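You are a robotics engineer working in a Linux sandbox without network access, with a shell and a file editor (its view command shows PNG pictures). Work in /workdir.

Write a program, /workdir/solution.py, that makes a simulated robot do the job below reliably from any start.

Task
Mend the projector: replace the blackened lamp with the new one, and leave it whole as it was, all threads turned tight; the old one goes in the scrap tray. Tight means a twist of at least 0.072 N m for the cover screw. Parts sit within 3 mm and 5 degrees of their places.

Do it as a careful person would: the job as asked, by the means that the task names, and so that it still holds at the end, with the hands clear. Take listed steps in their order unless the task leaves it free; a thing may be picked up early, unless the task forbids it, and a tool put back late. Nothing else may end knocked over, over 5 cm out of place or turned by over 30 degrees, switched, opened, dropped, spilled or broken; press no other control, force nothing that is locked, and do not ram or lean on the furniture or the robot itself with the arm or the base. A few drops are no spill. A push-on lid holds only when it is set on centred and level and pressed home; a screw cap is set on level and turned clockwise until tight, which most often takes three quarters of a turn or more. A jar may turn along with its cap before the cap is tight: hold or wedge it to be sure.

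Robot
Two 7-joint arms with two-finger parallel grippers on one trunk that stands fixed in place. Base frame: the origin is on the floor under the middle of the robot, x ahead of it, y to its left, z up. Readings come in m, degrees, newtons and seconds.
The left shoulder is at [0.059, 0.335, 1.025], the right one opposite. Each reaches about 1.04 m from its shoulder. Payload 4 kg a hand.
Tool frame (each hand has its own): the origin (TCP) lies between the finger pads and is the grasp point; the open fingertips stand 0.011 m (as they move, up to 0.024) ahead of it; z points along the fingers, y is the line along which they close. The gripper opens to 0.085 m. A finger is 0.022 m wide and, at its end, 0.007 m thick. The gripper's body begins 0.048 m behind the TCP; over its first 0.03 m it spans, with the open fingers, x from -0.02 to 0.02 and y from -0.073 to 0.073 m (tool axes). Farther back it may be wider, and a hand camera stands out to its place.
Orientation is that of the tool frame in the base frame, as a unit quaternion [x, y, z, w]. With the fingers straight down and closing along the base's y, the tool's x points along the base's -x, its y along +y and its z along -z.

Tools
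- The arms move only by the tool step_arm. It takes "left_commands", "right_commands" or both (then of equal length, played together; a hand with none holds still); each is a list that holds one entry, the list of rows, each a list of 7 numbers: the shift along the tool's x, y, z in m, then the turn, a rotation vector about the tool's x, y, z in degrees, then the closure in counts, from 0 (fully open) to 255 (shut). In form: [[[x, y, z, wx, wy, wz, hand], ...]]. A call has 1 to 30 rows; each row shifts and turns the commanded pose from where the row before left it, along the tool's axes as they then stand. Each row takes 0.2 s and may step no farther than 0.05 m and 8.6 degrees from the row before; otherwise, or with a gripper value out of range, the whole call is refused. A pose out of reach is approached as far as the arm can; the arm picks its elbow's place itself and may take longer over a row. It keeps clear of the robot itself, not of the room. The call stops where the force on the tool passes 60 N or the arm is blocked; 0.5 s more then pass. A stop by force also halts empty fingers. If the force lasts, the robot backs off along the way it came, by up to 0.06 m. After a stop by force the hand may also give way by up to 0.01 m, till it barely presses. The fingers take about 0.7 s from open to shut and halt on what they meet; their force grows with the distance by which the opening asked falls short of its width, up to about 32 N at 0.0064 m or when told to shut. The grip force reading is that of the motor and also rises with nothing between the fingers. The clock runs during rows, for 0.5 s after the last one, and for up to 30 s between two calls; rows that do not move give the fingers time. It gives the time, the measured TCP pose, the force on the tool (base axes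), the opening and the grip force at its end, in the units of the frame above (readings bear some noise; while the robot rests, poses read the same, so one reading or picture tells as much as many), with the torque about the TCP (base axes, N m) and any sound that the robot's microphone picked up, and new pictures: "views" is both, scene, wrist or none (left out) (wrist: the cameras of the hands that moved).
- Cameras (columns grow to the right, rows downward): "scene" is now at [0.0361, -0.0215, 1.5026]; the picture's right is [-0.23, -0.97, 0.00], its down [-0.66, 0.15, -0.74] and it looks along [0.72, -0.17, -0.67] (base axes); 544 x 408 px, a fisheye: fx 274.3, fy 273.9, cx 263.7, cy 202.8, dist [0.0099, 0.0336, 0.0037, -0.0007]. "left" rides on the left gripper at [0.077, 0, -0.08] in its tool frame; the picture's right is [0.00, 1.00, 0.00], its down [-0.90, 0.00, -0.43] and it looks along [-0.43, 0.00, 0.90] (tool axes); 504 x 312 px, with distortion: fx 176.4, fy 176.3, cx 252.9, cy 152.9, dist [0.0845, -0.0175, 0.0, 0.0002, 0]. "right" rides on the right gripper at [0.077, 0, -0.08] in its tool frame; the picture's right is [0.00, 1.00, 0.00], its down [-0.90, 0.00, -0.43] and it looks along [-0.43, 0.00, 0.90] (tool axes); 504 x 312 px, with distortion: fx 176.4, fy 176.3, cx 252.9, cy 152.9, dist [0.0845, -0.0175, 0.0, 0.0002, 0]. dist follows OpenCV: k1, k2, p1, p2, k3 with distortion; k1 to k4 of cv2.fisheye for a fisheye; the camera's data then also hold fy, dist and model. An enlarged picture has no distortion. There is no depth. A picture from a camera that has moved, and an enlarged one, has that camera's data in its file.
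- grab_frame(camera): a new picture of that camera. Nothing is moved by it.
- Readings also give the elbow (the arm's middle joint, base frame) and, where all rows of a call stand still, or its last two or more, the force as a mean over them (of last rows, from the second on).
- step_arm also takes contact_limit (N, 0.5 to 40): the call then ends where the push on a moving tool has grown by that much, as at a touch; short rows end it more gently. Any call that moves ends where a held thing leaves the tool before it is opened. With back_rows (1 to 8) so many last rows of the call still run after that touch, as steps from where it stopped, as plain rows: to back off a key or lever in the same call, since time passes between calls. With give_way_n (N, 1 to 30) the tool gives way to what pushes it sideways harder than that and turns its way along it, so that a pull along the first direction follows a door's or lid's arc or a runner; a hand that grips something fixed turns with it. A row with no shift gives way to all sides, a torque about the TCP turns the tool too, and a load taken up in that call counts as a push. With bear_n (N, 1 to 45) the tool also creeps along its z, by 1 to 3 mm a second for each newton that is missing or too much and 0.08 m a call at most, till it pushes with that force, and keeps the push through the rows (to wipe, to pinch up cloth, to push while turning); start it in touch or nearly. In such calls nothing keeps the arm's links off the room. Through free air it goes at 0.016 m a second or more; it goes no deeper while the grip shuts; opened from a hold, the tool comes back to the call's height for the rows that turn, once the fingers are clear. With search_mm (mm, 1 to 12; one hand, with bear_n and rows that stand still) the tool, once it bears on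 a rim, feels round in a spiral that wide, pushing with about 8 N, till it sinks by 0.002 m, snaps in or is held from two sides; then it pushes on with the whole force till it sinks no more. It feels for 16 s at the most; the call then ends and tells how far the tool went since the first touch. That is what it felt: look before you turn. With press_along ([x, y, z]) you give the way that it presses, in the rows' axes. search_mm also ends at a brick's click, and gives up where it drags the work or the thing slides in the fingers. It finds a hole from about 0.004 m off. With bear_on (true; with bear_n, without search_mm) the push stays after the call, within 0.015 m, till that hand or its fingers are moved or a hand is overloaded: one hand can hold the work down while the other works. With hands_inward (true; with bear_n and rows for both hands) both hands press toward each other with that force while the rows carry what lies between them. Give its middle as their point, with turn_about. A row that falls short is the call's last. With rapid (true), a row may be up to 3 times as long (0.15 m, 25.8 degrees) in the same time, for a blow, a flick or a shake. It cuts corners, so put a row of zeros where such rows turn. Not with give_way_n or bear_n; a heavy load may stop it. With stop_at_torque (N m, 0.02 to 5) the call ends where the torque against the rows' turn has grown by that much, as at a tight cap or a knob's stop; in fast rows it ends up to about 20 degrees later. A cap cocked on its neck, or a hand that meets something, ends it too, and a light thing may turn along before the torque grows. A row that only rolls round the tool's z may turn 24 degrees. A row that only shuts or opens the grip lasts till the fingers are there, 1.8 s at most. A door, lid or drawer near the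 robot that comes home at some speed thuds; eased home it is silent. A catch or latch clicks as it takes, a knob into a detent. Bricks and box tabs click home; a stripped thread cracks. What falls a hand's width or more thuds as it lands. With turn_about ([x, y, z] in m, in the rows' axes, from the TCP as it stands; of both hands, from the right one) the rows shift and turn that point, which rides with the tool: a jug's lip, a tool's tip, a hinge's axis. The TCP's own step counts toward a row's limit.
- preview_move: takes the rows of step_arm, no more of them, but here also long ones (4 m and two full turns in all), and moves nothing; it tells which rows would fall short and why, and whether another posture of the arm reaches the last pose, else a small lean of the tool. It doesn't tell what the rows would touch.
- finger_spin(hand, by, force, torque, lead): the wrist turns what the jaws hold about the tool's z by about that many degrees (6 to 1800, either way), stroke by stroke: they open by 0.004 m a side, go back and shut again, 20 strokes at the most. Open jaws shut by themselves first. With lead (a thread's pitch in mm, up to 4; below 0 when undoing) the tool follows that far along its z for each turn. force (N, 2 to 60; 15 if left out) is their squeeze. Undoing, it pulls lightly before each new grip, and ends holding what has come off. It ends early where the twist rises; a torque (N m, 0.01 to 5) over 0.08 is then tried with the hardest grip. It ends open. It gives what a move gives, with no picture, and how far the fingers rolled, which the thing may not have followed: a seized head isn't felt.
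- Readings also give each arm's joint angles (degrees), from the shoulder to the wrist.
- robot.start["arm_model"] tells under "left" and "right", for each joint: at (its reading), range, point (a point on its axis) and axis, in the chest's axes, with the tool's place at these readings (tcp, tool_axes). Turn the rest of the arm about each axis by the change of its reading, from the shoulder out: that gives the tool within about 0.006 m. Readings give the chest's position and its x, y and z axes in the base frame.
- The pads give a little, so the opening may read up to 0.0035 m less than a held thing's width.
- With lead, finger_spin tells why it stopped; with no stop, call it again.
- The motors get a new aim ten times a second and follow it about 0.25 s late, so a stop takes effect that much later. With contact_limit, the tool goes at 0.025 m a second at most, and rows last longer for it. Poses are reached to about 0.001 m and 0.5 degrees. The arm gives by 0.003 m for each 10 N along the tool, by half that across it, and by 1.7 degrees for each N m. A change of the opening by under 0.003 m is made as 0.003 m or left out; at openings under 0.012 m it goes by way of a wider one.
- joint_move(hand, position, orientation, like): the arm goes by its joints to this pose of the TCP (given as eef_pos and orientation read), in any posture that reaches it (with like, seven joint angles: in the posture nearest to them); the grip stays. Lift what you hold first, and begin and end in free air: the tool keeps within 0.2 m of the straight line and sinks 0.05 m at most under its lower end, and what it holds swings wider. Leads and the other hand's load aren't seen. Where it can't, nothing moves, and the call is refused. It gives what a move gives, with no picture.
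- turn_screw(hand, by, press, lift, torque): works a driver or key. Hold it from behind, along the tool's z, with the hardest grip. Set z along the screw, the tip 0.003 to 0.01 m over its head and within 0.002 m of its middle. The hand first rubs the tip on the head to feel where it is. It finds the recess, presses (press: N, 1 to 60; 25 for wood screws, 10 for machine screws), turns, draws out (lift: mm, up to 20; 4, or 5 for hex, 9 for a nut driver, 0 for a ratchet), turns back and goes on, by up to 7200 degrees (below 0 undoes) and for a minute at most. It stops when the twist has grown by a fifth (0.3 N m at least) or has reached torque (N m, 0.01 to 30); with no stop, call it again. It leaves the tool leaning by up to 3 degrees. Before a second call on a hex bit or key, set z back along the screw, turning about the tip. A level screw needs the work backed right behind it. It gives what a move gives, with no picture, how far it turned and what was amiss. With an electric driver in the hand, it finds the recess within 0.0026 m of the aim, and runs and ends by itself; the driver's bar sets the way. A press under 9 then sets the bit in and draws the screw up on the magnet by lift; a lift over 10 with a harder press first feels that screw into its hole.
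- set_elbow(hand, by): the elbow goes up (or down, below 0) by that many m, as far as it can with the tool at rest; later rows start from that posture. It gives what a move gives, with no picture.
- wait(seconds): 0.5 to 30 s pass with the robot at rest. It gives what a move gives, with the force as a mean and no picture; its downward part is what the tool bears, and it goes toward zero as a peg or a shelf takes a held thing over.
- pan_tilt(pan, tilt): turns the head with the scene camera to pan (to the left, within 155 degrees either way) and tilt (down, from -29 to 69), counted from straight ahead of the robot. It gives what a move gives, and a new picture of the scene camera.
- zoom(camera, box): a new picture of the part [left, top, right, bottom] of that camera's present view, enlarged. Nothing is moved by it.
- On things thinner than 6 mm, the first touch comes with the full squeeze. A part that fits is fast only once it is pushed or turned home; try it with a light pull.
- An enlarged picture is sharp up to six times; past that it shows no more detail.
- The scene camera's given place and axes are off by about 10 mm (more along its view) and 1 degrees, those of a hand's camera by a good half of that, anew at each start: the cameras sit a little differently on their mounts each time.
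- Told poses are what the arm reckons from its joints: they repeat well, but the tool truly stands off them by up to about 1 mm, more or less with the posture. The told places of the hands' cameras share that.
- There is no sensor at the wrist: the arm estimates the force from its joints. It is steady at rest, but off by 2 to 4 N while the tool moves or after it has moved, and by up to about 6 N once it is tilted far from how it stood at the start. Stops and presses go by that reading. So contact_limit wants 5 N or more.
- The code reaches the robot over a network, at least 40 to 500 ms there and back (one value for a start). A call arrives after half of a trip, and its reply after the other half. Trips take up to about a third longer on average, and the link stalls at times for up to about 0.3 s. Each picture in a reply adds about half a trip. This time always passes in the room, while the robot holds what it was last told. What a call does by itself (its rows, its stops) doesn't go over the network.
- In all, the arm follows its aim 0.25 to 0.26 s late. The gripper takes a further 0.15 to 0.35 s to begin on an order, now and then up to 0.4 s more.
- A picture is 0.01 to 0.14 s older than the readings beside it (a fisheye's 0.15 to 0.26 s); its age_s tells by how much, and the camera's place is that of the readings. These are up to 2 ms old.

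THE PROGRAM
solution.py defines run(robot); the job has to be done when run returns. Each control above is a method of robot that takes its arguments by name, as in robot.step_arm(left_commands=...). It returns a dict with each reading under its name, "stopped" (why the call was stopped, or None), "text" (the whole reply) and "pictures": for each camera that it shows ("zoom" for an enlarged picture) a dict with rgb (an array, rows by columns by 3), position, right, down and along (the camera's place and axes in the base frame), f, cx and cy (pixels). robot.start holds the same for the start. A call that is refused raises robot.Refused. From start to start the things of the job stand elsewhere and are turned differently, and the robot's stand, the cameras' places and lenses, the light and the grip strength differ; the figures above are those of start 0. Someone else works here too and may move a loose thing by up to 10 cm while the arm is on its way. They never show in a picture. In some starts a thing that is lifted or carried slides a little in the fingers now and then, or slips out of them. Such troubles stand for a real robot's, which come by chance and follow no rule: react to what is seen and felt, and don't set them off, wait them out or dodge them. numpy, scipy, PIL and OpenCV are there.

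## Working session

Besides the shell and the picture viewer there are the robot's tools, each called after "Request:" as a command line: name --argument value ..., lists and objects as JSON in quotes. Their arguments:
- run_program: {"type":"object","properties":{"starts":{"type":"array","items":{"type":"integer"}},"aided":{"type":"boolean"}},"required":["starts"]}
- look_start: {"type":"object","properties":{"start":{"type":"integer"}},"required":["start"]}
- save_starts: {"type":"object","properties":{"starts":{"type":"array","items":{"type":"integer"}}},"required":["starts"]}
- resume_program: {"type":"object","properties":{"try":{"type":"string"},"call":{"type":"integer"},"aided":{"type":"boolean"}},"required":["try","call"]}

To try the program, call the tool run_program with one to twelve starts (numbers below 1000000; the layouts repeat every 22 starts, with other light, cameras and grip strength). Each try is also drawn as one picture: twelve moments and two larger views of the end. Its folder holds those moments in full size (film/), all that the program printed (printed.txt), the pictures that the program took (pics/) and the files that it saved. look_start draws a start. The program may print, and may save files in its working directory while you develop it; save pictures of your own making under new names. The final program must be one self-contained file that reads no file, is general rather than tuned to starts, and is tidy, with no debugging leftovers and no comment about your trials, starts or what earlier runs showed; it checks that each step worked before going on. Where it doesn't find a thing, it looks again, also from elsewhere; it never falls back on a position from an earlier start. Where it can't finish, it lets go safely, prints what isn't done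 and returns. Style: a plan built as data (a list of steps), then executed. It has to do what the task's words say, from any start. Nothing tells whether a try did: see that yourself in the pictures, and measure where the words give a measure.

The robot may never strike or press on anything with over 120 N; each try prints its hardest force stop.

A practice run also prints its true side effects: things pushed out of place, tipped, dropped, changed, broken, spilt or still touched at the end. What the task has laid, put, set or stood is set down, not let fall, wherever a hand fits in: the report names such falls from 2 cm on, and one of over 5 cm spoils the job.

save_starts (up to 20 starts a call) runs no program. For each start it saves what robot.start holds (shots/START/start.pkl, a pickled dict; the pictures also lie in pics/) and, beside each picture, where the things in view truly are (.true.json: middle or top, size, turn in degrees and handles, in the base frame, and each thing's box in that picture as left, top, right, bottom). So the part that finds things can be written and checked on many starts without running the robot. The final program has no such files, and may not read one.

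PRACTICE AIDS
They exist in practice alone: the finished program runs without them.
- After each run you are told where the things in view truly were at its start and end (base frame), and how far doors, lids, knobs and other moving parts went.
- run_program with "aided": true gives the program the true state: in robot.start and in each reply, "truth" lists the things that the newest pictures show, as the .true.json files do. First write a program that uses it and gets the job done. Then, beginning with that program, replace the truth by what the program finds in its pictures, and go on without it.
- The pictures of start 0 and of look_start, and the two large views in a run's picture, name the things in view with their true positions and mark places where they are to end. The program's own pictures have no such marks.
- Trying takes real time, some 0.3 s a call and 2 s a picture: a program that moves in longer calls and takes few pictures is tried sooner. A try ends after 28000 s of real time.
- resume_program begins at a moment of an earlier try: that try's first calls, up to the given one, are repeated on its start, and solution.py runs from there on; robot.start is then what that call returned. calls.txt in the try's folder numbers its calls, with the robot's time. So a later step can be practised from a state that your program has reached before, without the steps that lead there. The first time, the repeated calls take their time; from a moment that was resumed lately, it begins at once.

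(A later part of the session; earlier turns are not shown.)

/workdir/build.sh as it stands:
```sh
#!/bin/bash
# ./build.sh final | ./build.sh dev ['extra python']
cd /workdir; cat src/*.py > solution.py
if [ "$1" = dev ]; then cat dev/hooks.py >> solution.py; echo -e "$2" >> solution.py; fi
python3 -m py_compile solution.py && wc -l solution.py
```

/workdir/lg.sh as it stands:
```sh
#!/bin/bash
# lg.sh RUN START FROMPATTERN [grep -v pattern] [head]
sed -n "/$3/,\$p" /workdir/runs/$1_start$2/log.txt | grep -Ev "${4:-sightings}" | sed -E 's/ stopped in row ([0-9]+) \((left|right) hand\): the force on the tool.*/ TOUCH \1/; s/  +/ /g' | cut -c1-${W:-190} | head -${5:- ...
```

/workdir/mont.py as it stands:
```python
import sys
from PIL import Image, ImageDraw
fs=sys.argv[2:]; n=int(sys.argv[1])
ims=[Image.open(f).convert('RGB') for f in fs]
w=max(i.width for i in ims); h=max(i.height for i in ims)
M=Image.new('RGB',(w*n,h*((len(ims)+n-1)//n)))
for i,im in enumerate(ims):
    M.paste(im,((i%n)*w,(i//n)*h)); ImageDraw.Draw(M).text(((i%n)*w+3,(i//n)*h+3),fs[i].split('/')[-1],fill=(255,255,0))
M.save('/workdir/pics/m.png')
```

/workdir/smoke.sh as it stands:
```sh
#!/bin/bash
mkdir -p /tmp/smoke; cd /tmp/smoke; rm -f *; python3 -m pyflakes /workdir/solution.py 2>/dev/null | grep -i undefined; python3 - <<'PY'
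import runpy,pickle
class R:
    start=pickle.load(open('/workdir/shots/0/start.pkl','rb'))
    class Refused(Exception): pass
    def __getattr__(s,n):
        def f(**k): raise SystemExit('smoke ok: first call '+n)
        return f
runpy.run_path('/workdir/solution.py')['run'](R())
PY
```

```bash
cd /workdir && cut -c1-200 runs/046_start2/log.txt | sed -E 's/ +/ /g'; ls runs/046_start2/film; grep -h -A12 "stand the new" runs/04[0-3]_start{2,18,10,20}/log.txt | grep -E "plan new|TROUBLE|taken" | cut -c1-150 | head -30
```

```text
 90 c62 STEP 3 stand the new lamp within reach real 45
 92 c63 right 5 {} [0.7758, -0.1635, 0.9893] F [-1.2, -1.1, 0.5] T -0.19 w 0.0852 g 0.0 j [-10, 50, -24, 56, -18, 55, 66] 
 95 c64 right 13 {} [0.4884, -0.407, 1.0466] F [0.1, -0.8, 0.6] T 0.0 w 0.0852 g 0.1 j [-32, 21, -31, 84, 11, 78, 145] 
 96 c66 spots v001 [[0.61, -0.23], [0.66, -0.23], [0.59, -0.18]]
 96 c66 plan new lamp cost 15.3 right [ 0.8023 -0.0496 0.7675] tilt 50 posture [ 0.583 64.234 22.575 -126.367]
 103 c67 right 21 {} [0.8026, -0.0494, 0.9864] F [-1.8, -0.2, 1.1] T 0.15 w 0.0852 g 0.1 j [42, 46, 26, 72, 14, 21, -42] 
 105 c68 right 5 {} [0.8026, -0.0501, 0.8533] F [-0.7, -0.9, 0.6] T 0.37 w 0.0852 g 0.2 j [45, 58, 32, 78, 11, 5, -49] 
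 105 c69 examine right new lamp v002 score 0.83 [ 0.8146 -0.0488 0.7536] d 0.21 err [0.1 0.4 1.6] yaw 0.4/-90.0 tilt 90.0/90
 107 c70 right 1 {} [0.8026, -0.0502, 0.8534] F [-1.8, -0.4, 0.5] T 0.22 w 0.0232 g 0.0 j [45, 58, 32, 78, 11, 5, -49] 
 108 c71 right 3 {} [0.8036, -0.0485, 0.8176] F [-1.3, -0.8, 0.5] T 0.18 w 0.0232 g 0.1 j [46, 62, 34, 78, 10, 2, -50] 
 111 c72 right 10 {'contact_limit': 10} [0.8032, -0.0491, 0.7727] F [-1.1, -0.7, 1.5] T 0.13 w 0.0232 g 0.0 j [47, 68, 35, 78, 8, -2, -52] 
 112 c73 right 2 {'contact_limit': 12} [0.8032, -0.0491, 0.7677] F [-1.4, -0.9, 2.0] T 0.09 w 0.0232 g 0.1 j [47, 68, 35, 77, 8, -1, -51] 
 113 c74 right 2 {'contact_limit': 12} [0.8032, -0.0493, 0.7685] F [-1.0, -0.2, 0.9] T 0.0 w 0.0232 g 0.0 j [47, 68, 35, 78, 8, -3, -51] 
 114 c75 right 2 {'contact_limit': 12} [0.8028, -0.0481, 0.7674] F [-1.3, -0.9, 1.0] T 0.08 w 0.0232 g 0.1 j [47, 68, 35, 78, 7, -2, -52] 
 115 c76 right 2 {'contact_limit': 12} [0.8041, -0.0489, 0.7684] F [-0.9, 0.7, 0.7] T -0.11 w 0.0232 g 0.1 j [47, 68, 35, 77, 7, -2, -52] 
 117 c77 right 1 {} [0.804, -0.0488, 0.7684] F [-0.6, 0.9, 0.3] T -0.11 w 0.0 g 21.5 j [47, 68, 36, 77, 7, -2, -52] 
 117 c77 TROUBLE the fingers did not get the new lamp ['stand_ready', 'move_to_free_spot', 'carry', 'take', 'seize']
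 117 c77 Could not stand the new lamp within reach: the fingers did not get the new lamp.
 117 c77 Not done: .
 117 c77 END real 64
00_0s.png
01_15s.png
02_20s.png
03_43s.png
04_48s.png
05_62s.png
06_71s.png
07_86s.png
08_90s.png
09_97s.png
10_103s.png
11_117s.png
   95 c65 TROUBLE no hand can take the new lamp to its place ['stand_ready', 'move_to_free_spot', 'carry', 'take', 'ap', 'approach', 'p', 'plan', 'che
   98 c67 TROUBLE no hand can take the new lamp to its place ['stand_ready', 'move_to_free_spot', 'carry', 'take', 'ap', 'approach', 'p', 'plan', 'che
   96 c65   plan new lamp cost 15.2 right [ 0.8025 -0.0495  0.7676] tilt 50 posture [   0.584   64.305   22.778 -125.814]
  120 c78   taken new lamp w 0.0156 g 29.9 j [45.8, 58.5, 32.7, 78.6, 9.8, 4.1, -47.3]
  155 c98   plan new lamp cost 1.2 right [ 0.5753 -0.1602  0.7746] tilt 45 posture [   0.545   58.196   60.811 -138.263]
   97 c66   plan new lamp cost 1.3 left [ 0.8253 -0.0312  0.7678] tilt 45 posture [ 0.667 71.986 31.656 79.749]
  122 c79   taken new lamp w 0.0248 g 30.9 j [44.9, 66.1, 29.3, 51.7, 5.8, 30.2, -48.2]
  166 c102   plan new lamp cost 1.8 left [0.5371 0.585  0.7654] tilt 30 posture [   0.477   48.557   35.575 -122.039]
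  186 c115   taken new lamp w 0.0248 g 31.2 j [-55.2, 40.5, -16.6, 98.1, -30.6, 37.5, 96.9]
  196 c121   taken new lamp w 0.0248 g 31.4 j [-31.8, 20.9, -32.4, 83.8, 11.3, 78.6, 143.6]
  241 c144   plan new lamp cost 0.7 left [0.5518 0.5544 0.7683] tilt 45 posture [  0.495  55.266  51.403 143.067]
  265 c158   taken new lamp w 0.0248 g 31.0 j [20.1, 49.2, 33.4, 97.2, 32.0, 41.4, -112.1]
   98 c66   plan new lamp cost 1.1 left [ 0.8253 -0.0313  0.7682] tilt 45 posture [ 0.667 71.959 31.684 79.693]
  124 c79   taken new lamp w 0.0248 g 30.3 j [44.6, 65.8, 29.0, 52.0, 4.9, 30.1, -46.8]
  160 c101   plan new lamp cost 1.8 right [ 0.6327 -0.2538  0.7711] tilt 40 posture [  0.589  60.666  63.505 129.684]
  179 c114   taken new lamp w 0.0248 g 31.0 j [-25.8, 55.3, -27.0, 73.8, -20.1, 61.9, 109.2]
  127 c83   plan new lamp cost 1.1 left [0.8349 0.4713 0.7677] tilt 45 posture [ 0.655 70.309 45.605 98.934]
  153 c96   taken new lamp w 0.0248 g 31.6 j [22.2, 69.6, 52.2, 56.5, -13.2, 40.1, -55.6]
  196 c117   plan new lamp cost 1.5 left [0.2927 0.8031 0.7683] tilt 35 posture [   0.472   49.624   41.333 -133.719]
  218 c130   taken new lamp w 0.0248 g 31.3 j [-75.0, 40.7, 13.1, 99.4, -57.4, 54.5, 125.7]
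  104 c64   plan new lamp cost 2.0 right [ 0.8356 -0.3148  0.7694] tilt 25 posture [  0.648  63.846  34.917 -16.105]
  132 c77   taken new lamp w 0.0248 g 27.2 j [0.6, 57.7, -5.6, 54.2, 13.0, 44.2, -17.2]
  172 c99   plan new lamp cost 0.6 right [ 0.6143 -0.4154  0.7752] tilt 45 posture [   0.674   72.446   91.799 -137.869]
  202 c113   taken new lamp w 0.0248 g 26.7 j [14.8, 65.2, 16.7, 48.6, 21.0, 94.1, -127.3]
  108 c65   plan new lamp cost 2.0 right [ 0.8358 -0.315   0.7693] tilt 25 posture [  0.649  63.884  34.948 -16.047]
  136 c78   taken new lamp w 0.0248 g 26.8 j [10.3, 57.9, 18.5, 54.7, -15.3, 44.5, -2.3]
  174 c99   plan new lamp cost 0.6 right [ 0.619  -0.4097  0.7751] tilt 45 posture [   0.681   73.596   93.556 -137.517]
```

```bash
cd /workdir && python3 mont.py 2 runs/046_start2/film/10*.png runs/046_start2/film/11*.png; grep -l "taken new lamp w 0.015" runs/*/log.txt; grep -n "step_arm\|zoom" runs/046_start2/calls.txt | tail -14
```

```text
runs/042_start2/log.txt
63:63 91.9 s step_arm
64:64 95.2 s step_arm
66:66 96.8 s zoom
67:67 103.3 s step_arm
68:68 105.0 s step_arm
69:69 105.2 s zoom
70:70 107.1 s step_arm
71:71 108.4 s step_arm
72:72 111.0 s step_arm
73:73 112.1 s step_arm
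74:74 113.2 s step_arm
75:75 114.2 s step_arm
76:76 115.3 s step_arm
77:77 116.6 s step_arm
```

View /workdir/pics/m.png

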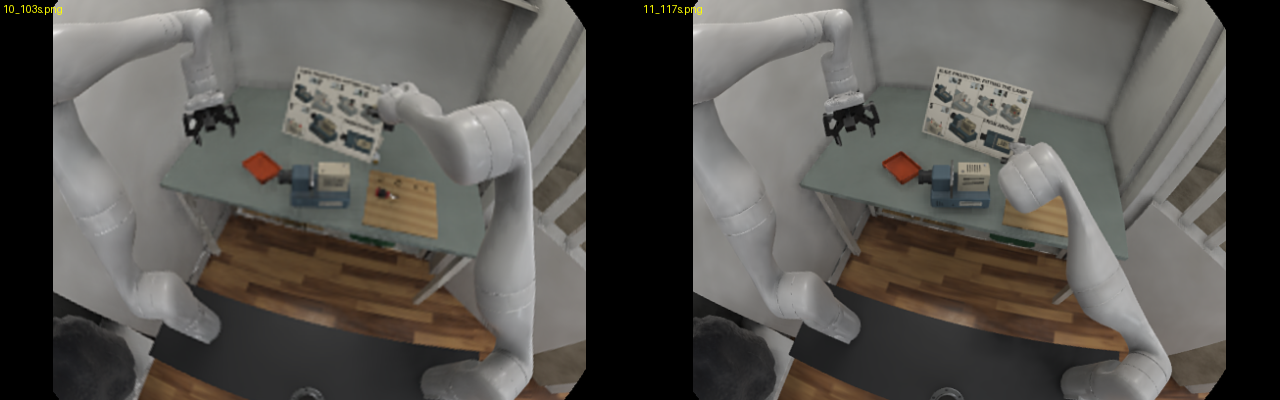

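```bash
cd /workdir && ./build.sh dev && ./smoke.sh
```

```text
1855 solution.pysmoke ok: first call step_arm
```

Request:
run_program --starts '[13,21,2,20,1,0,5,18,19,3,8,12]' --aided true

```text
start 13: the program ran to its end; ended at 1573 s after 817 calls; force stops 0; side effects: none; picture: runs/047_start13/film.png
truly, at the start (base frame, m): projector middle [0.701, 0.141, 0.81], turned -77.0 degrees; lamp middle [0.594, -0.044, 0.776], turned 70.0 degrees; lamp cover middle [0.714, 0.083, 0.843], turned -77.0 degrees; scrap tray top [0.724, 0.377, 0.744], turned -110.0 degrees; stubby screwdriver middle [0.655, -0.092, 0.764], turned -89.0 degrees; projector board middle [0.651, -0.152, 0.75], turned -89.0 degrees
truly, at the end (base frame, m): projector middle [0.676, 0.151, 0.81], turned -78.0 degrees; lamp middle [0.688, 0.093, 0.835], turned 80.0 degrees; lamp cover middle [0.687, 0.093, 0.843], turned -78.0 degrees; cover screw middle [0.666, 0.125, 0.882], turned 3.0 degrees; blackened lamp middle [0.725, 0.378, 0.772], turned 69.0 degrees; scrap tray top [0.724, 0.377, 0.744], turned -110.0 degrees; scrap tray middle [0.724, 0.377, 0.752], turned -110.0 degrees; projector board middle [0.65, -0.152, 0.75], turned -89.0 degrees
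The projector is mended.

start 21: the program ran to its end; ended at 1635 s after 906 calls; force stops 0; side effects: none; picture: runs/047_start21/film.png
truly, at the start (base frame, m): projector middle [0.707, 0.136, 0.81], turned -99.0 degrees; lamp middle [0.715, -0.073, 0.776], turned 23.0 degrees; lamp cover middle [0.698, 0.078, 0.843], turned -99.0 degrees; scrap tray top [0.68, 0.396, 0.744], turned -121.0 degrees; stubby screwdriver middle [0.663, -0.094, 0.764], turned -86.0 degrees; projector board middle [0.662, -0.154, 0.75], turned -86.0 degrees; scrap tray middle [0.68, 0.396, 0.752], turned -121.0 degrees
truly, at the end (base frame, m): projector middle [0.695, 0.142, 0.81], turned -101.0 degrees; lamp middle [0.684, 0.083, 0.835], turned 30.0 degrees; lamp cover middle [0.684, 0.083, 0.843], turned -101.0 degrees; cover screw middle [0.676, 0.121, 0.882], turned -19.0 degrees; blackened lamp middle [0.679, 0.396, 0.772], turned 60.0 degrees; scrap tray top [0.68, 0.396, 0.744], turned -121.0 degrees; scrap tray middle [0.68, 0.396, 0.752], turned -121.0 degrees; projector board middle [0.662, -0.154, 0.75], turned -86.0 degrees
The projector is mended.

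start 2: the program ran to its end; ended at 484 s after 270 calls; force stops 0; side effects: none; picture: runs/047_start2/film.png
truly, at the start (base frame, m): projector middle [0.596, 0.149, 0.81], turned -76.0 degrees; lamp middle [0.843, -0.049, 0.752], turned -90.0 degrees; lamp cover middle [0.611, 0.091, 0.843], turned -76.0 degrees; cover screw middle [0.587, 0.123, 0.882], turned -76.0 degrees; scrap tray top [0.671, 0.38, 0.744], turned -122.0 degrees; scrap tray middle [0.671, 0.38, 0.752], turned -122.0 degrees
truly, at the end (base frame, m): projector middle [0.596, 0.149, 0.81], turned -76.0 degrees; lamp middle [0.671, 0.604, 0.768], turned 63.0 degrees; lamp cover middle [0.611, 0.091, 0.843], turned -76.0 degrees; cover screw middle [0.587, 0.123, 0.882], turned -76.0 degrees; scrap tray top [0.671, 0.38, 0.744], turned -122.0 degrees; scrap tray middle [0.671, 0.38, 0.752], turned -122.0 degrees; projector board middle [0.651, -0.169, 0.75], turned -89.0 degrees
Could not break the cover screws loose: no hand can take the screwdriver to its place.
Could not put away what is held: no hand can take the screwdriver to its place.
Not done: break the cover screws loose; undo the first screw; undo the second screw; take the cover off; take

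start 20: the program ran to its end; ended at 887 s after 413 calls; force stops 0; side effects: none; picture: runs/047_start20/film.png
truly, at the start (base frame, m): projector middle [0.693, -0.06, 0.81], turned -78.0 degrees; lamp middle [0.837, -0.314, 0.753], turned -97.0 degrees; lamp cover middle [0.705, -0.118, 0.843], turned -78.0 degrees; cover screw middle [0.683, -0.086, 0.882], turned -78.0 degrees; scrap tray top [0.676, 0.17, 0.744], turned -100.0 degrees; stubby screwdriver middle [0.672, -0.315, 0.764], turned -95.0 degrees; projector board middle [0.661, -0.374, 0.75], turned -95.0 degrees; scrap tray middle [0.676, 0.17, 0.752], turned -100.0 degrees
truly, at the end (base frame, m): projector middle [0.693, -0.06, 0.81], turned -78.0 degrees; lamp middle [0.588, -0.449, 0.776], turned 150.0 degrees; lamp cover middle [0.705, -0.119, 0.843], turned -79.0 degrees; cover screw middle [0.727, -0.151, 0.885], turned 31.0 degrees; cover screw middle [0.683, -0.086, 0.885], turned 43.0 degrees; scrap tray top [0.676, 0.17, 0.744], turned -100.0 degrees; projector board middle [0.661, -0.374, 0.75], turned -95.0 degrees; stubby screwdriver middle [0.673, -0.315, 0.764], turned -95.0 degrees; scrap tray middle [0.676, 0.17, 0.752], turned -100.0 degrees
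Could not take the cover off: no hand can take the cover to its place.
Not done: take the cover off; take the heat shield off; put the blackened lamp in the scrap tray; fit the new

start 1: the program ran to its end; ended at 1683 s after 933 calls; force stops 0; side effects: none; picture: runs/047_start1/film.png
truly, at the start (base frame, m): projector middle [0.535, 0.442, 0.81], turned -62.0 degrees; lamp middle [0.819, 0.433, 0.776], turned -78.0 degrees; lamp cover middle [0.562, 0.389, 0.843], turned -62.0 degrees; cover screw middle [0.532, 0.414, 0.882], turned -62.0 degrees; scrap tray top [0.437, 0.664, 0.744], turned -56.0 degrees; scrap tray middle [0.437, 0.664, 0.752], turned -56.0 degrees; stubby screwdriver middle [0.755, 0.325, 0.764], turned -50.0 degrees
truly, at the end (base frame, m): projector middle [0.534, 0.441, 0.81], turned -63.0 degrees; lamp middle [0.562, 0.389, 0.835], turned -139.0 degrees; lamp cover middle [0.562, 0.389, 0.843], turned -62.0 degrees; cover screw middle [0.532, 0.414, 0.882], turned -40.0 degrees; blackened lamp middle [0.438, 0.663, 0.772], turned -57.0 degrees; scrap tray top [0.437, 0.664, 0.744], turned -56.0 degrees; stubby screwdriver middle [0.758, 0.328, 0.765], turned -53.0 degrees; scrap tray middle [0.437, 0.664, 0.752], turned -56.0 degrees; projector board middle [0.792, 0.276, 0.75], turned -51.0 degrees
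The projector is mended.

start 0: the program ran to its end; ended at 1153 s after 623 calls; force stops 0; side effects: none; picture: runs/047_start0/film.png
truly, at the start (base frame, m): projector middle [0.638, 0.055, 0.81], turned -82.0 degrees; lamp middle [0.787, -0.163, 0.776], turned 168.0 degrees; lamp cover middle [0.646, -0.004, 0.843], turned -82.0 degrees; cover screw middle [0.666, -0.038, 0.882], turned -82.0 degrees; cover screw middle [0.626, 0.03, 0.882], turned -82.0 degrees; scrap tray top [0.707, 0.282, 0.744], turned -72.0 degrees; scrap tray middle [0.707, 0.282, 0.752], turned -72.0 degrees; stubby screwdriver middle [0.673, -0.19, 0.764], turned -84.0 degrees; projector board middle [0.675, -0.25, 0.75], turned -84.0 degrees
truly, at the end (base frame, m): projector middle [0.641, 0.055, 0.81], turned -84.0 degrees; lamp middle [0.648, -0.004, 0.835], turned 118.0 degrees; lamp cover middle [0.648, -0.004, 0.843], turned -84.0 degrees; cover screw middle [0.642, -0.046, 0.887], turned -175.0 degrees; cover screw middle [0.629, 0.03, 0.885], turned 23.0 degrees; blackened lamp middle [0.707, 0.282, 0.772], turned -72.0 degrees; scrap tray top [0.707, 0.282, 0.744], turned -72.0 degrees; projector board middle [0.675, -0.251, 0.75], turned -84.0 degrees; scrap tray middle [0.707, 0.282, 0.752], turned -72.0 degrees; stubby screwdriver middle [0.673, -0.19, 0.764], turned -84.0 degrees
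Could not run the first screw in: the slots of the screw cannot be made out.
Not done: run the first screw in; run the second screw in; tighten the cover screws.

start 5: the program ran to its end; ended at 1420 s after 808 calls; force stops 0; side effects: none; picture: runs/047_start5/film.png
truly, at the start (base frame, m): projector middle [0.65, 0.033, 0.81], turned -100.0 degrees; lamp middle [0.803, -0.198, 0.776], turned 113.0 degrees; lamp cover middle [0.639, -0.025, 0.843], turned -100.0 degrees; scrap tray top [0.757, 0.266, 0.744], turned -86.0 degrees; stubby screwdriver middle [0.705, -0.19, 0.764], turned -91.0 degrees; projector board middle [0.699, -0.25, 0.75], turned -91.0 degrees
truly, at the end (base frame, m): projector middle [0.651, 0.033, 0.81], turned -101.0 degrees; lamp middle [0.64, -0.025, 0.835], turned 43.0 degrees; lamp cover middle [0.64, -0.025, 0.843], turned -101.0 degrees; cover screw middle [0.632, 0.013, 0.882], turned -179.0 degrees; blackened lamp middle [0.758, 0.266, 0.772], turned -56.0 degrees; scrap tray top [0.757, 0.266, 0.744], turned -86.0 degrees; projector board middle [0.7, -0.25, 0.75], turned -91.0 degrees; stubby screwdriver middle [0.706, -0.187, 0.764], turned -92.0 degrees; scrap tray middle [0.757, 0.266, 0.752], turned -86.0 degrees
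The projector is mended.

start 18: the program ran to its end; ended at 1513 s after 845 calls; force stops 0; side effects: none; picture: runs/047_start18/film.png
truly, at the start (base frame, m): projector middle [0.589, 0.144, 0.81], turned -79.0 degrees; lamp middle [0.833, -0.03, 0.752], turned 93.0 degrees; lamp cover middle [0.6, 0.086, 0.843], turned -79.0 degrees; cover screw middle [0.579, 0.118, 0.882], turned -79.0 degrees; scrap tray top [0.681, 0.392, 0.744], turned -110.0 degrees; scrap tray middle [0.681, 0.392, 0.752], turned -110.0 degrees
truly, at the end (base frame, m): projector middle [0.59, 0.144, 0.81], turned -79.0 degrees; lamp middle [0.601, 0.086, 0.835], turned 44.0 degrees; lamp cover middle [0.6, 0.085, 0.843], turned -79.0 degrees; cover screw middle [0.579, 0.118, 0.882], turned -19.0 degrees; blackened lamp middle [0.682, 0.394, 0.772], turned 71.0 degrees; scrap tray top [0.681, 0.392, 0.744], turned -110.0 degrees; scrap tray middle [0.681, 0.392, 0.752], turned -110.0 degrees; projector board middle [0.672, -0.174, 0.75], turned -87.0 degrees
The projector is mended.

start 19: the program ran to its end; ended at 411 s after 214 calls; force stops 0; side effects: none; picture: runs/047_start19/film.png
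truly, at the start (base frame, m): projector middle [0.599, 0.03, 0.81], turned -111.0 degrees; lamp middle [0.824, -0.186, 0.768], turned 0.0 degrees; lamp cover middle [0.577, -0.026, 0.843], turned -111.0 degrees; scrap tray top [0.712, 0.265, 0.744], turned -92.0 degrees
truly, at the end (base frame, m): projector middle [0.599, 0.03, 0.81], turned -111.0 degrees; lamp middle [0.824, -0.186, 0.768], turned 0.0 degrees; lamp cover middle [0.577, -0.026, 0.843], turned -111.0 degrees; scrap tray top [0.712, 0.265, 0.744], turned -92.0 degrees; projector board middle [0.666, -0.255, 0.75], turned -90.0 degrees; scrap tray middle [0.712, 0.265, 0.752], turned -92.0 degrees
Could not break the cover screws loose: no hand can take the screwdriver to its place.
Could not put away what is held: no hand can take the screwdriver to its place.
Not done: break the cover screws loose; undo the first screw; undo the second screw; take the cover off; take

start 3: the program ran to its end; ended at 1548 s after 846 calls; force stops 0; side effects: none; picture: runs/047_start3/film.png
truly, at the start (base frame, m): projector middle [0.655, 0.04, 0.81], turned -117.0 degrees; lamp middle [0.842, -0.182, 0.776], turned -92.0 degrees; lamp cover middle [0.628, -0.013, 0.843], turned -117.0 degrees; scrap tray top [0.715, 0.288, 0.744], turned -92.0 degrees
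truly, at the end (base frame, m): projector middle [0.655, 0.04, 0.81], turned -118.0 degrees; lamp cover middle [0.627, -0.013, 0.843], turned -118.0 degrees; cover screw middle [0.63, 0.026, 0.882], turned -109.0 degrees; blackened lamp middle [0.715, 0.287, 0.772], turned -103.0 degrees; scrap tray top [0.715, 0.288, 0.744], turned -92.0 degrees; scrap tray middle [0.715, 0.288, 0.752], turned -92.0 degrees; projector board middle [0.722, -0.263, 0.75], turned -92.0 degrees; stubby screwdriver middle [0.732, -0.2, 0.765], turned -93.0 degrees
The projector is mended.

start 8: the program ran to its end; ended at 1536 s after 814 calls; force stops 0; side effects: none; picture: runs/047_start8/film.png
truly, at the start (base frame, m): projector middle [0.574, 0.062, 0.81], turned -78.0 degrees; lamp middle [0.712, -0.168, 0.776], turned 93.0 degrees; lamp cover middle [0.586, 0.004, 0.843], turned -78.0 degrees; scrap tray top [0.669, 0.295, 0.744], turned -106.0 degrees; stubby screwdriver middle [0.649, -0.183, 0.764], turned -84.0 degrees; projector board middle [0.65, -0.243, 0.75], turned -84.0 degrees
truly, at the end (base frame, m): projector middle [0.573, 0.062, 0.81], turned -78.0 degrees; lamp middle [0.585, 0.004, 0.835], turned 19.0 degrees; lamp cover middle [0.585, 0.004, 0.843], turned -78.0 degrees; cover screw middle [0.563, 0.036, 0.882], turned -20.0 degrees; blackened lamp middle [0.669, 0.295, 0.772], turned 72.0 degrees; scrap tray top [0.669, 0.295, 0.744], turned -106.0 degrees; scrap tray middle [0.669, 0.295, 0.752], turned -106.0 degrees; projector board middle [0.65, -0.243, 0.75], turned -84.0 degrees; stubby screwdriver middle [0.653, -0.182, 0.765], turned -82.0 degrees
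The projector is mended.

start 12: the program ran to its end; ended at 1151 s after 694 calls; force stops 0; side effects: pj screw0 on the floor; picture: runs/047_start12/film.png
truly, at the start (base frame, m): projector middle [0.611, 0.038, 0.81], turned -105.0 degrees; lamp middle [0.743, -0.15, 0.776], turned 43.0 degrees; lamp cover middle [0.595, -0.019, 0.843], turned -105.0 degrees; cover screw middle [0.6, -0.058, 0.882], turned -105.0 degrees; scrap tray top [0.682, 0.273, 0.744], turned -80.0 degrees; stubby screwdriver middle [0.676, -0.213, 0.764], turned -84.0 degrees; projector board middle [0.677, -0.273, 0.75], turned -84.0 degrees
truly, at the end (base frame, m): projector middle [0.61, 0.038, 0.81], turned -105.0 degrees; lamp middle [0.595, -0.019, 0.835], turned -63.0 degrees; lamp cover middle [0.595, -0.019, 0.843], turned -106.0 degrees; blackened lamp middle [0.682, 0.272, 0.772], turned -80.0 degrees; scrap tray top [0.682, 0.273, 0.744], turned -80.0 degrees; scrap tray middle [0.682, 0.273, 0.752], turned -80.0 degrees; projector board middle [0.677, -0.273, 0.75], turned -84.0 degrees; stubby screwdriver middle [0.677, -0.211, 0.764], turned -86.0 degrees
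Could not run the first screw in: the slots of the screw cannot be made out.
Not done: run the first screw in; run the second screw in; tighten the cover screws.
```

```bash
cd /workdir; grep -H TROUBLE runs/047_*/log.txt | sed -E 's/runs.047_//; s/.log.txt//; s/ +/ /g' | cut -c1-190; W=170 ./lg.sh 047 2 'STEP 4' 'sightings|slots|examine.*projector|plan proj' 44
```

```text
start0: 981 c516 TROUBLE the slots of the screw cannot be made out ['run_screw_in', 'slots_of']
start0: 1036 c550 TROUBLE the slots of the screw cannot be made out ['run_screw_in', 'slots_of']
start0: 1090 c584 TROUBLE the slots of the screw cannot be made out ['run_screw_in', 'slots_of']
start0: 1145 c618 TROUBLE the slots of the screw cannot be made out ['run_screw_in', 'slots_of']
start12: 632 c351 TROUBLE the cover slipped out of the fingers ['lift_cover', 'set_aside', 'carry', 'take', 'move', 'play', 'read']
start12: 1013 c591 TROUBLE the slots of the screw cannot be made out ['run_screw_in', 'slots_of']
start12: 1057 c624 TROUBLE the slots of the screw cannot be made out ['run_screw_in', 'slots_of']
start12: 1101 c657 TROUBLE the slots of the screw cannot be made out ['run_screw_in', 'slots_of']
start12: 1144 c689 TROUBLE the slots of the screw cannot be made out ['run_screw_in', 'slots_of']
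start19: 366 c189 TROUBLE the screwdriver slipped out of the fingers ['drive_screws', 'drive', 'turn_joints', 'joint_move', 'read']
start19: 402 c208 TROUBLE no hand can take the screwdriver to its place ['drive_screws', 'put_driver_back', 'carry', 'take', 'seize', 'ap', 'approach', 'p', 'plan', 'cheapest']
start19: 407 c210 TROUBLE no hand can take the screwdriver to its place ['drive_screws', 'put_driver_back', 'carry', 'take', 'seize', 'ap', 'approach', 'p', 'plan', 'cheapest']
start19: 407 c210 TROUBLE no hand can take the screwdriver to its place ['drive_screws', 'put_driver_back', 'carry', 'take', 'seize', 'ap', 'approach', 'p', 'plan', 'cheapest']
start2: 296 c163 TROUBLE no place for the new lamp ['stand_ready', 'move_to_free_spot', 'carry', 'put', 'plan', 'cheapest']
start2: 450 c247 TROUBLE the screwdriver slipped out of the fingers ['drive_screws', 'drive', 'turn_joints', 'joint_move', 'read']
start2: 476 c265 TROUBLE no hand can take the screwdriver to its place ['drive_screws', 'put_driver_back', 'carry', 'take', 'seize', 'ap', 'approach', 'p', 'plan', 'cheapest']
start2: 481 c267 TROUBLE no hand can take the screwdriver to its place ['drive_screws', 'put_driver_back', 'carry', 'take', 'seize', 'ap', 'approach', 'p', 'plan', 'cheapest']
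start2: 481 c267 TROUBLE no hand can take the screwdriver to its place ['drive_screws', 'put_driver_back', 'carry', 'take', 'seize', 'ap', 'approach', 'p', 'plan', 'cheapest']
start20: 210 c113 TROUBLE the fingers did not get the new lamp ['stand_ready', 'move_to_free_spot', 'carry', 'take', 'seize']
start20: 721 c343 TROUBLE the cover is not where it was seen ['undo_screw', 'spin', 'feel']
start20: 879 c405 TROUBLE no hand can take the cover to its place ['lift_cover', 'set_aside', 'carry', 'take', 'seize', 'ap', 'approach', 'p', 'plan', 'cheapest']
start20: 881 c407 TROUBLE no hand can take the cover to its place ['lift_cover', 'set_aside', 'carry', 'take', 'seize', 'ap', 'approach', 'p', 'plan', 'cheapest']
start20: 884 c409 TROUBLE no hand can take the cover to its place ['lift_cover', 'set_aside', 'carry', 'take', 'seize', 'ap', 'approach', 'p', 'plan', 'cheapest']
start20: 886 c411 TROUBLE no hand can take the cover to its place ['lift_cover', 'set_aside', 'carry', 'take', 'seize', 'ap', 'approach', 'p', 'plan', 'cheapest']
start5: 1231 c691 TROUBLE the screwdriver is still held fast ['drive_screws', 'take_driver', 'take']
 409 c220 STEP 4 break the cover screws loose real 527
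 422 c230 plan screwdriver cost 0.5 left [ 0.6534 -0.0783 0.7795] tilt 20 posture [ 0.67 65.339 57.692 -72.269]
 428 c234 examine left screwdriver v042 score 0.78 [ 0.6549 -0.1548 0.7557] d 0.21 err [-0.2 1.3 -0.1] yaw 90.1/-89.0 tilt 83.5/0
 444 c244 taken screwdriver w 0.0356 g 30.2 j [18.1, 62.3, -27.5, 45.2, 7.6, 65.3, 57.9]
 444 c245 grip screwdriver v043 sc 0.89 moved [0.4 1.3 0.1] turn [-0. -0.1 0.8] w 0.0356 new err [-0.8 0.6 -0.9] yaw 89.5/-90.0 tilt 83.5/0
 444 c245 swing left 0 radial -26 gate 2 merit 48 entry -1 start -97 angle 55 w 0.0356 tilt 64
 448 c246 REFUSED joint_move it found no way there; nothing moved
 450 c247 JOINT_MOVE [19.1, 56.2, -31.9, 23.6, -1.6, 84.7, 47.2]
 450 c247 TROUBLE the screwdriver slipped out of the fingers ['drive_screws', 'drive', 'turn_joints', 'joint_move', 'read']
 453 c249 STEP 4 break the cover screws loose real 563
 460 c252 ELBOW [-6.1, 51.4, -40.1, 86.7, -7.6, 27.1, 65.5] [13.0, 44.4, -5.3, 87.5, -53.2, 38.2, 99.0] None
 460 c253 examine left screwdriver v044 score 0.35 [ 0.6869 -0.2204 0.7551] d 0.32 err [ -9.1 -45.5 1.3] yaw 68.8/-117.0 tilt 83.5/100
 460 c254 examine left screwdriver v045 score 0.29 [ 0.6886 -0.2218 0.7549] d 0.32 err [ -8. -46.6 1.1] yaw 69.6/-117.0 tilt 83.5/100
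 476 c264 examine right screwdriver v047 score 0.79 [ 0.7013 -0.1751 0.7551] d 0.25 err [4.7 0.1 1.3] yaw 69.7/-117.0 tilt 83.5/100
 476 c265 examine right screwdriver v048 score 0.78 [ 0.7009 -0.1763 0.7567] d 0.25 err [ 4. -1.1 2.9] yaw 69.9/-117.0 tilt 83.5/100
 476 c265 TROUBLE no hand can take the screwdriver to its place ['drive_screws', 'put_driver_back', 'carry', 'take', 'seize', 'ap', 'approach', 'p', 'plan', 'cheapest']
 481 c267 STEP 4 break the cover screws loose real 590
 481 c267 TROUBLE no hand can take the screwdriver to its place ['drive_screws', 'put_driver_back', 'carry', 'take', 'seize', 'ap', 'approach', 'p', 'plan', 'cheapest']
 481 c267 STEP 4 break the cover screws loose real 590
 481 c267 TROUBLE no hand can take the screwdriver to its place ['drive_screws', 'put_driver_back', 'carry', 'take', 'seize', 'ap', 'approach', 'p', 'plan', 'cheapest']
 481 c267 Could not break the cover screws loose: no hand can take the screwdriver to its place.
 481 c267 Could not put away what is held: no hand can take the screwdriver to its place.
 484 c268 Not done: break the cover screws loose; undo the first screw; undo the second screw; take the cover off; take the heat shield off; put the blackened lamp in the
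 484 c268 END real 593
```

```bash
cd /workdir && grep -H "slipped out" runs/*/log.txt | grep TROUBLE | sed -E 's/runs.//; s/.log.txt//; s/ +/ /g' | cut -c1-170; W=170 ./lg.sh 047 12 'STEP 7' 'sightings|slots' 22;  W=170 ./lg.sh 047 19 'STEP 4' 'sightings|slots|examine.*projector|plan proj' 44 | tail -22
```

```text
040_start1: 626 c390 TROUBLE the screwdriver slipped out of the fingers ['drive_screws', 'take_driver', 'take', 'move', 'play']
042_start6: 282 c182 TRIAL (1.5, 0) 1 TROUBLE the screwdriver slipped out of the fingers
044_start1: 627 c336 TROUBLE the heat shield slipped out of the fingers ['set_aside', 'carry', 'put', 'go', 'travel', 'move', 'play']
044_start6: 1617 c863 TROUBLE the screwdriver slipped out of the fingers ['drive_screws', 'put_driver_back', 'carry', 'put', 'go', 'travel', 'move', 'play']
047_start12: 632 c351 TROUBLE the cover slipped out of the fingers ['lift_cover', 'set_aside', 'carry', 'take', 'move', 'play', 'read']
047_start19: 366 c189 TROUBLE the screwdriver slipped out of the fingers ['drive_screws', 'drive', 'turn_joints', 'joint_move', 'read']
047_start2: 450 c247 TROUBLE the screwdriver slipped out of the fingers ['drive_screws', 'drive', 'turn_joints', 'joint_move', 'read']
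 601 c333 STEP 7 take the cover off real 822
 607 c337 spots v048 [[0.58, 0.46], [0.63, 0.48], [0.68, 0.49], [0.73, 0.49], [0.59, 0.51], [0.58, 0.41], [0.66, 0.44], [0.75, 0.44], [0.56, 0.36]]
 607 c337 plan projector cost 0.7 left [ 0.5947 -0.0191 0.8694] tilt 0 posture [ 0.66 54.264 73.016 107.836]
 617 c340 ELBOW [51.4, 57.3, 59.3, 46.1, -46.3, 93.6, -87.5] [37.6, 50.5, 13.1, 45.0, -9.9, 85.1, -102.9] None
 617 c341 examine left projector v049 score 0.97 [ 0.5937 -0.0198 0.8072] d 0.23 err [-0.4 -0.5 0. ] yaw -105.4/-105.0 tilt 0.0/0
 632 c351 left 3 {} [0.5936, -0.0196, 0.9548] F [-1.4, 0.7, 1.7] T 0.01 w 0.0392 g 1.0 j [38, 51, 13, 45, -10, 86, -103] stopped in row 3 (left hand): the held thing left
 632 c351 TROUBLE the cover slipped out of the fingers ['lift_cover', 'set_aside', 'carry', 'take', 'move', 'play', 'read']
 633 c352 left 1 {} [0.5936, -0.0199, 0.9549] F [-1.5, 0.7, 1.1] T 0.06 w 0.052 g 0.1 j [38, 51, 13, 45, -10, 86, -103] heard: thud, thud
 637 c355 STEP 7 take the cover off real 850
 640 c357 examine left cover v050 score 0.97 [ 0.5947 -0.0184 0.8069] d 0.32 err [-0.3 0.6 -0.3] yaw -104.6/-105.0 tilt 0.0/0
 640 c358 examine left cover v051 score 0.98 [ 0.5946 -0.0186 0.8071] d 0.32 err [-0.4 0.4 -0.1] yaw -104.6/-105.0 tilt 0.0/0
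 647 c361 spots v052 [[0.58, 0.46], [0.63, 0.48], [0.68, 0.49], [0.73, 0.49], [0.59, 0.51], [0.57, 0.41], [0.66, 0.44], [0.75, 0.44], [0.55, 0.36]]
 647 c361 plan cover cost 0.8 left [ 0.5946 -0.0186 0.8693] tilt 0 posture [ 0.66 54.211 72.933 108.794]
 654 c364 examine left cover v053 score 0.97 [ 0.5944 -0.0194 0.8072] d 0.23 err [-0.6 -0.4 -0. ] yaw -104.6/-105.0 tilt 0.0/0
 666 c371 taken cover w 0.054 g 21.6 j [33.5, 50.6, 1.4, 44.2, -1.2, 85.2, -108.0]
 666 c372 grip cover v054 sc 0.97 moved [-0.6 0.1 0.3] turn [ 0. -0.4 0.1] w 0.054 new err [-0.1 -1.1 0.4] yaw -104.6/-105.0 tilt 0.4/0
 674 c377 grip cover v055 sc 0.97 moved [0.1 0. 4.3] turn [ 0. -0.1 -0.1] w 0.054 new err [ 0.4 -0.2 0. ] yaw -105.7/-106.0 tilt 0.1/0
 689 c384 left 30 {'contact_limit': 6} [0.5794, 0.4638, 0.8123] F [0.3, 0.4, 0.2] T 0.19 w 0.054 g 22.3 j [-13, 44, 2, 86, -2, 50, -59] TOUCH 27
 695 c389 examine left cover v056 score 0.99 [0.5795 0.4638 0.745 ] d 0.24 err [-0.5 -0.2 -0.2] yaw -105.8/-106.0 tilt 0.0/0
 695 c389 STEP 8 take the heat shield off real 906
 704 c393 spots v057 [[0.75, 0.44], [0.56, 0.23], [0.55, 0.33], [0.74, 0.49], [0.55, 0.28], [0.7, 0.42]]
 704 c393 plan projector cost 1.0 left [ 0.5937 -0.0198 0.8737] tilt 0 posture [ 0.661 53.982 73.524 108.161]
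 208 c113 swing right 1 radial 34 gate 2 merit 49 entry 10 start 47 angle 55 w 0.0353 tilt 61
 214 c115 JOINT_MOVE [-32.3, 42.9, -91.6, 98.9, -110.5, -61.2, -52.7]
 221 c120 grip screwdriver v026 sc 0.87 moved [-0.6 0. 1.2] turn [ 0. 0. -0.] w 0.0353 new err [1. 2.1 0.9] yaw 46.9/-128.0 tilt 0.3/82
 232 c126 right 11 {'contact_limit': 5} [0.5672, 0.005, 0.967] F [2.0, 2.0, 1.1] T 0.15 w 0.0353 g 39.5 j [-20, 51, -67, 122, -26, -34, -113] TOUCH 9
 238 c127 right 28 {'bear_n': 5.6} [0.5671, 0.0048, 0.967] F [2.7, 2.4, 4.5] T 0.16 w 0.0353 g 39.1 j [-20, 51, -67, 122, -26, -34, -113] 
 243 c128 right 23 {'bear_n': 5.6} [0.5786, 0.0001, 0.966] F [1.2, 2.3, 5.4] T 0.59 w 0.0353 g 38.6 j [-22, 68, -65, 74, -6, 54, -90] 
 245 c129 right 3 {} [0.5773, 0.0002, 0.9661] F [-0.5, 2.7, 4.9] T 0.41 w 0.0353 g 38.4 j [-24, 66, -65, 81, -7, 47, -92] 
 247 c130 right 7 {'contact_limit': 30} [0.5785, 0.0003, 0.9779] F [3.6, 1.1, 0.6] T 0.58 w 0.0353 g 38.6 j [-24, 64, -65, 80, -8, 47, -92] 
 255 c133 taken screwdriver w 0.0353 g 38.8 j [-1.9, 39.0, -70.9, 94.0, -106.3, -63.8, -78.7]
 255 c134 grip screwdriver v027 sc 0.82 moved [ 0.5 -0.6 -0.7] turn [ 0. -0.3 -0.3] w 0.0353 new err [ 0.6 -0.2 0.5] yaw 9.6/-170.0 tilt 26.0/57
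 258 c135 REFUSED joint_move it found no way there; nothing moved
 261 c136 JOINT_MOVE [-4.1, 34.1, -63.1, 90.7, -95.7, -46.1, -47.4]
 264 c137 JOINT_MOVE [-5.4, 31.1, -54.2, 89.9, -81.2, -27.3, -20.5]
 267 c138 JOINT_MOVE [-8.0, 29.1, -47.9, 89.1, -64.9, -10.0, 5.9]
 270 c139 JOINT_MOVE [-10.1, 26.8, -40.6, 87.9, -52.5, 8.3, 36.0]
 273 c140 JOINT_MOVE [-14.2, 25.3, -36.3, 86.9, -36.5, 25.5, 63.7]
 276 c141 JOINT_MOVE [-17.2, 23.2, -30.6, 85.9, -21.6, 42.9, 91.4]
 278 c142 JOINT_MOVE [-20.8, 21.2, -25.5, 85.1, -7.2, 60.2, 119.6]
 281 c143 JOINT_MOVE [-23.2, 19.3, -18.7, 83.8, 6.6, 78.3, 148.4]
 292 c148 grip screwdriver v028 sc 0.89 moved [ 0.3 0. -0.3] turn [ 0. -0.5 -0.4] w 0.0344 new err [-0.3 0.1 -1. ] yaw 89.5/-91.0 tilt 83.1/8
 309 c155 right 30 {'contact_limit': 6} [0.6705, -0.162, 0.7782] F [-0.7, 1.4, -1.9] T 0.03 w 0.0339 g 38.6 j [35, 69, 31, 47, -8, 77, -110] TOUCH 23
 316 c160 examine right screwdriver v029 score 0.61 [ 0.6713 -0.2402 0.7552] d 0.21 err [-0.9 0.9 -1.6] yaw 89.0/-91.0 tilt 83.5/3
```

```bash
cd /workdir && W=170 ./lg.sh 047 0 'STEP 7' 'sightings|slots' 16; echo ...; W=170 ./lg.sh 047 0 'STEP 12' 'sightings' 24; ls runs/047_start0/v*cover*.jpg runs/047_start0/v*grip*.jpg | tr '\n' ' '
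```

```text
 569 c272 STEP 7 take the cover off real 796
 575 c276 spots v036 [[0.58, 0.47], [0.63, 0.49], [0.68, 0.51], [0.73, 0.51], [0.59, 0.52], [0.58, 0.42], [0.63, 0.44], [0.7, 0.46], [0.57, 0.37], [0.64, -0.31], [0.56, 0
 575 c276 plan projector cost 1.4 left [ 0.6458 -0.0033 0.8699] tilt 5 posture [ 0.679 57.659 73.965 -56.039]
 581 c279 examine left projector v037 score 0.99 [ 0.6457 -0.0046 0.8078] d 0.24 err [-0.4 -0.7 0.6] yaw -82.2/-82.0 tilt 0.0/0
 597 c289 taken cover w 0.054 g 31.4 j [36.7, 56.0, 32.4, 36.7, -30.8, 89.6, 64.2]
 597 c290 grip cover v038 sc 0.96 moved [-0.1 0. 0. ] turn [0.2 0. 0.1] w 0.054 new err [ 0.8 -0.5 2.4] yaw -82.2/-82.0 tilt 0.2/0
 606 c295 grip cover v039 sc 0.97 moved [ 0.1 -0.1 -0. ] turn [ 0. 0.1 -0. ] w 0.054 new err [ 0. -0.1 1.1] yaw -83.1/-83.0 tilt 0.2/0
 622 c302 left 30 {'contact_limit': 6} [0.5835, 0.467, 0.8078] F [-0.7, 0.4, 2.5] T 0.21 w 0.054 g 31.3 j [-1, 49, 30, 84, -32, 58, 124] TOUCH 26
 629 c307 examine left cover v040 score 0.98 [0.5837 0.466 0.7458] d 0.24 err [ 0.7 -0. 0.6] yaw -83.1/-83.0 tilt 0.0/0
 629 c307 STEP 8 take the heat shield off real 860
 635 c311 spots v041 [[0.57, 0.25], [0.64, -0.31], [0.56, 0.33], [0.69, -0.31], [0.75, 0.46], [0.61, -0.27], [0.74, 0.51], [0.71, 0.42]]
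 635 c311 plan projector cost 1.5 left [ 0.6456 -0.0037 0.8743] tilt 5 posture [ 0.68 57.4 74.406 -55.025]
 641 c314 examine left projector v042 score 0.87 [ 0.6462 -0.0048 0.8078] d 0.25 err [-0.2 -0.9 0.6] yaw -81.9/-82.0 tilt 0.0/0
 657 c324 taken heat shield w 0.0388 g 31.7 j [35.0, 55.6, 26.1, 35.7, -25.4, 89.4, 61.9]
 657 c325 grip heat shield v043 sc 0.56 moved [-0.7 0.2 0.5] turn [0.2 0. 1.1] w 0.0388 new err [ 0.3 -0.4 -0.1] yaw -82.9/-82.0 tilt 0.3/0
 664 c330 grip heat shield v044 sc 0.70 moved [-0.2 0.1 0.1] turn [ 0. -0. -0.5] w 0.0388 new err [-0. 0.1 0.1] yaw -81.5/-81.0 tilt 0.1/0
...
 860 c446 STEP 12 put the cover back real 1048
 860 c446 plan cover cost 1.1 left [0.5837 0.466 0.808 ] tilt 0 posture [ 0.549 45.517 49.947 -97.124]
 868 c450 examine left cover v063 score 0.98 [0.5836 0.4664 0.7455] d 0.24 err [0.6 0.4 0.3] yaw -83.1/-83.0 tilt 0.0/0
 884 c460 taken cover w 0.054 g 31.8 j [-10.0, 39.1, 8.3, 79.3, -5.8, 62.2, 102.5]
 884 c461 grip cover v064 sc 0.97 moved [ 0. -1. -0.2] turn [0.1 0. 0.2] w 0.054 new err [0.5 0.3 1.2] yaw -83.2/-83.0 tilt 0.2/0
 884 c461 plan projector cost 1.0 left [ 0.6458 -0.0045 0.8696] tilt 0 posture [ 0.697 61.287 81.54 -52.363]
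 891 c464 examine left projector v065 score 0.90 [ 0.6461 -0.0044 0.8078] d 0.27 err [-0.4 -0.5 0.6] yaw -81.8/-82.0 tilt 0.0/0
 893 c466 grip cover v066 sc 0.97 moved [-0.1 0. 0. ] turn [-0. -0.1 0.1] w 0.054 new err [-0.3 -0.1 0.2] yaw -81.5/-81.0 tilt 0.2/0
 908 c473 left 30 {'contact_limit': 6} [0.6463, -0.004, 0.8732] F [-0.5, 0.8, 0.0] T 0.1 w 0.054 g 31.6 j [32, 61, 7, 38, -6, 82, 54] TOUCH 21
 908 c473 touched [0.2 0.5 3.6] left [ 0.6463 -0.004 0.8732] tilt 1 posture [ 0.7 61.612 82.914 -51.676]
 910 c474 left 4 {'bear_n': 9.1} [0.6463, -0.004, 0.8731] F [-2.6, 0.3, 7.0] T 0.1 w 0.054 g 31.3 j [32, 60, 7, 38, -6, 82, 54] 
 910 c475 grip cover v067 sc 0.96 moved [ 0.4 0.2 -1.7] turn [-0.2 0.3 0.5] w 0.054 new err [ 0.4 -0.5 0.8] yaw -82.1/-82.0 tilt 0.1/0
 915 c476 left 3 {'search_mm': 4, 'bear_n': 9.1} [0.647, -0.0026, 0.8676] F [1.3, 0.0, 1.3] T 0.05 w 0.054 g 31.5 j [31, 60, 6, 41, -6, 79, 57] stopped in row 3 (left han
 915 c476 home [ 1.2 -0.2 -0.3]
 922 c481 examine left projector v068 score 0.98 [ 0.6471 -0.0034 0.8078] d 0.24 err [-0.3 0.8 0.6] yaw -83.9/-84.0 tilt 0.0/0
 922 c482 seat cover v069 [0.98 0.98 0.48] err [0.1 0.6 0.6] yaw -83.9/-84.0 tilt 0.0/0
 922 c482 STEP 13 run the first screw in real 1124
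 922 c482 plan projector cost 0.7 right [ 0.6659 -0.0381 0.9078] tilt 0 posture [ 0.702 59.363 85.979 0. ]
 933 c487 examine right projector v070 score 0.97 [ 0.6465 -0.0031 0.8078] d 0.23 err [-0.8 1. 0.6] yaw -83.9/-84.0 tilt 0.0/0
 942 c490 right 19 {'contact_limit': 6} [0.6557, -0.019, 0.907] F [-1.7, 2.1, 0.9] T 0.05 w 0.0 g 21.9 j [26, 59, -5, 36, 4, 85, -3] TOUCH 19
 953 c497 right 2 {'contact_limit': 12} [0.6655, -0.0383, 0.9072] F [-2.4, 2.8, 2.6] T -0.02 w 0.012 g 0.3 j [16, 62, -39, 36, 34, 88, 123] TOUCH 2
 971 c507 right 19 {'contact_limit': 6} [0.6653, -0.0375, 0.907] F [-2.5, 1.5, 1.1] T 0.04 w 0.0 g 22.1 j [38, 61, 45, 38, -38, 89, 14] TOUCH 19
 975 c510 spin 0 -1 7 height -4.1 hold False seated 4.1
 975 c510 plan projector cost 1.0 right [ 0.6157 -0.0691 0.9467] tilt 10 posture [ 0.607 39.093 61.485 5.285]
runs/047_start0/v021_grip.jpg runs/047_start0/v023_grip.jpg runs/047_start0/v024_grip.jpg runs/047_start0/v026_grip.jpg runs/047_start0/v027_grip.jpg runs/047_start0/v028_grip.jpg runs/047_start0/v038_grip.jpg runs/047_start0/v039_grip.jpg runs/047_start0/v040_cover.jpg runs/047_start0/v043_grip.jpg runs/047_start0/v044_grip.jpg runs/047_start0/v047_grip.jpg runs/047_start0/v049_grip.jpg runs/047_start0/v052_grip.jpg runs/047_start0/v054_grip.jpg runs/047_start0/v058_grip.jpg runs/047_start0/v060_grip.jpg runs/047_start0/v063_cover.jpg runs/047_start0/v064_grip.jpg runs/047_start0/v066_grip.jpg runs/047_start0/v067_grip.jpg 
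```

```bash
cd /workdir && python3 mont.py 3 runs/047_start0/v06[3-9]*.jpg runs/047_start0/v070*.jpg runs/047_start12/v05[01]*.jpg runs/047_start12/v053*.jpg runs/047_start12/v054*.jpg; grep "c476\|c473" runs/047_start0/log.txt; grep "c351 \|c352 " runs/047_start12/log.txt
```

```text
  908 c473     left 30 {'contact_limit': 6} [0.6463, -0.004, 0.8732] F [-0.5, 0.8, 0.0] T 0.1 w 0.054 g 31.6 j [32, 61, 7, 38, -6, 82, 54] stopped in row 21 (left hand): the force on the tool changed by as muc 
  908 c473   touched [0.2 0.5 3.6] left [ 0.6463 -0.004   0.8732] tilt 1 posture [  0.7    61.612  82.914 -51.676]
  915 c476     left 3 {'search_mm': 4, 'bear_n': 9.1} [0.647, -0.0026, 0.8676] F [1.3, 0.0, 1.3] T 0.05 w 0.054 g 31.5 j [31, 60, 6, 41, -6, 79, 57] stopped in row 3 (left hand): it sank and bears again, or is held from the left tool went since the first touch: [0.0006, 0.0014, -0.0054]
  915 c476   home [ 1.2 -0.2 -0.3]
  632 c351     left 3 {} [0.5936, -0.0196, 0.9548] F [-1.4, 0.7, 1.7] T 0.01 w 0.0392 g 1.0 j [38, 51, 13, 45, -10, 86, -103] stopped in row 3 (left hand): the held thing left the tool; the comman heard: thud
  632 c351 TROUBLE the cover slipped out of the fingers ['lift_cover', 'set_aside', 'carry', 'take', 'move', 'play', 'read']
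  633 c352     left 1 {} [0.5936, -0.0199, 0.9549] F [-1.5, 0.7, 1.1] T 0.06 w 0.052 g 0.1 j [38, 51, 13, 45, -10, 86, -103]  heard: thud, thud
```

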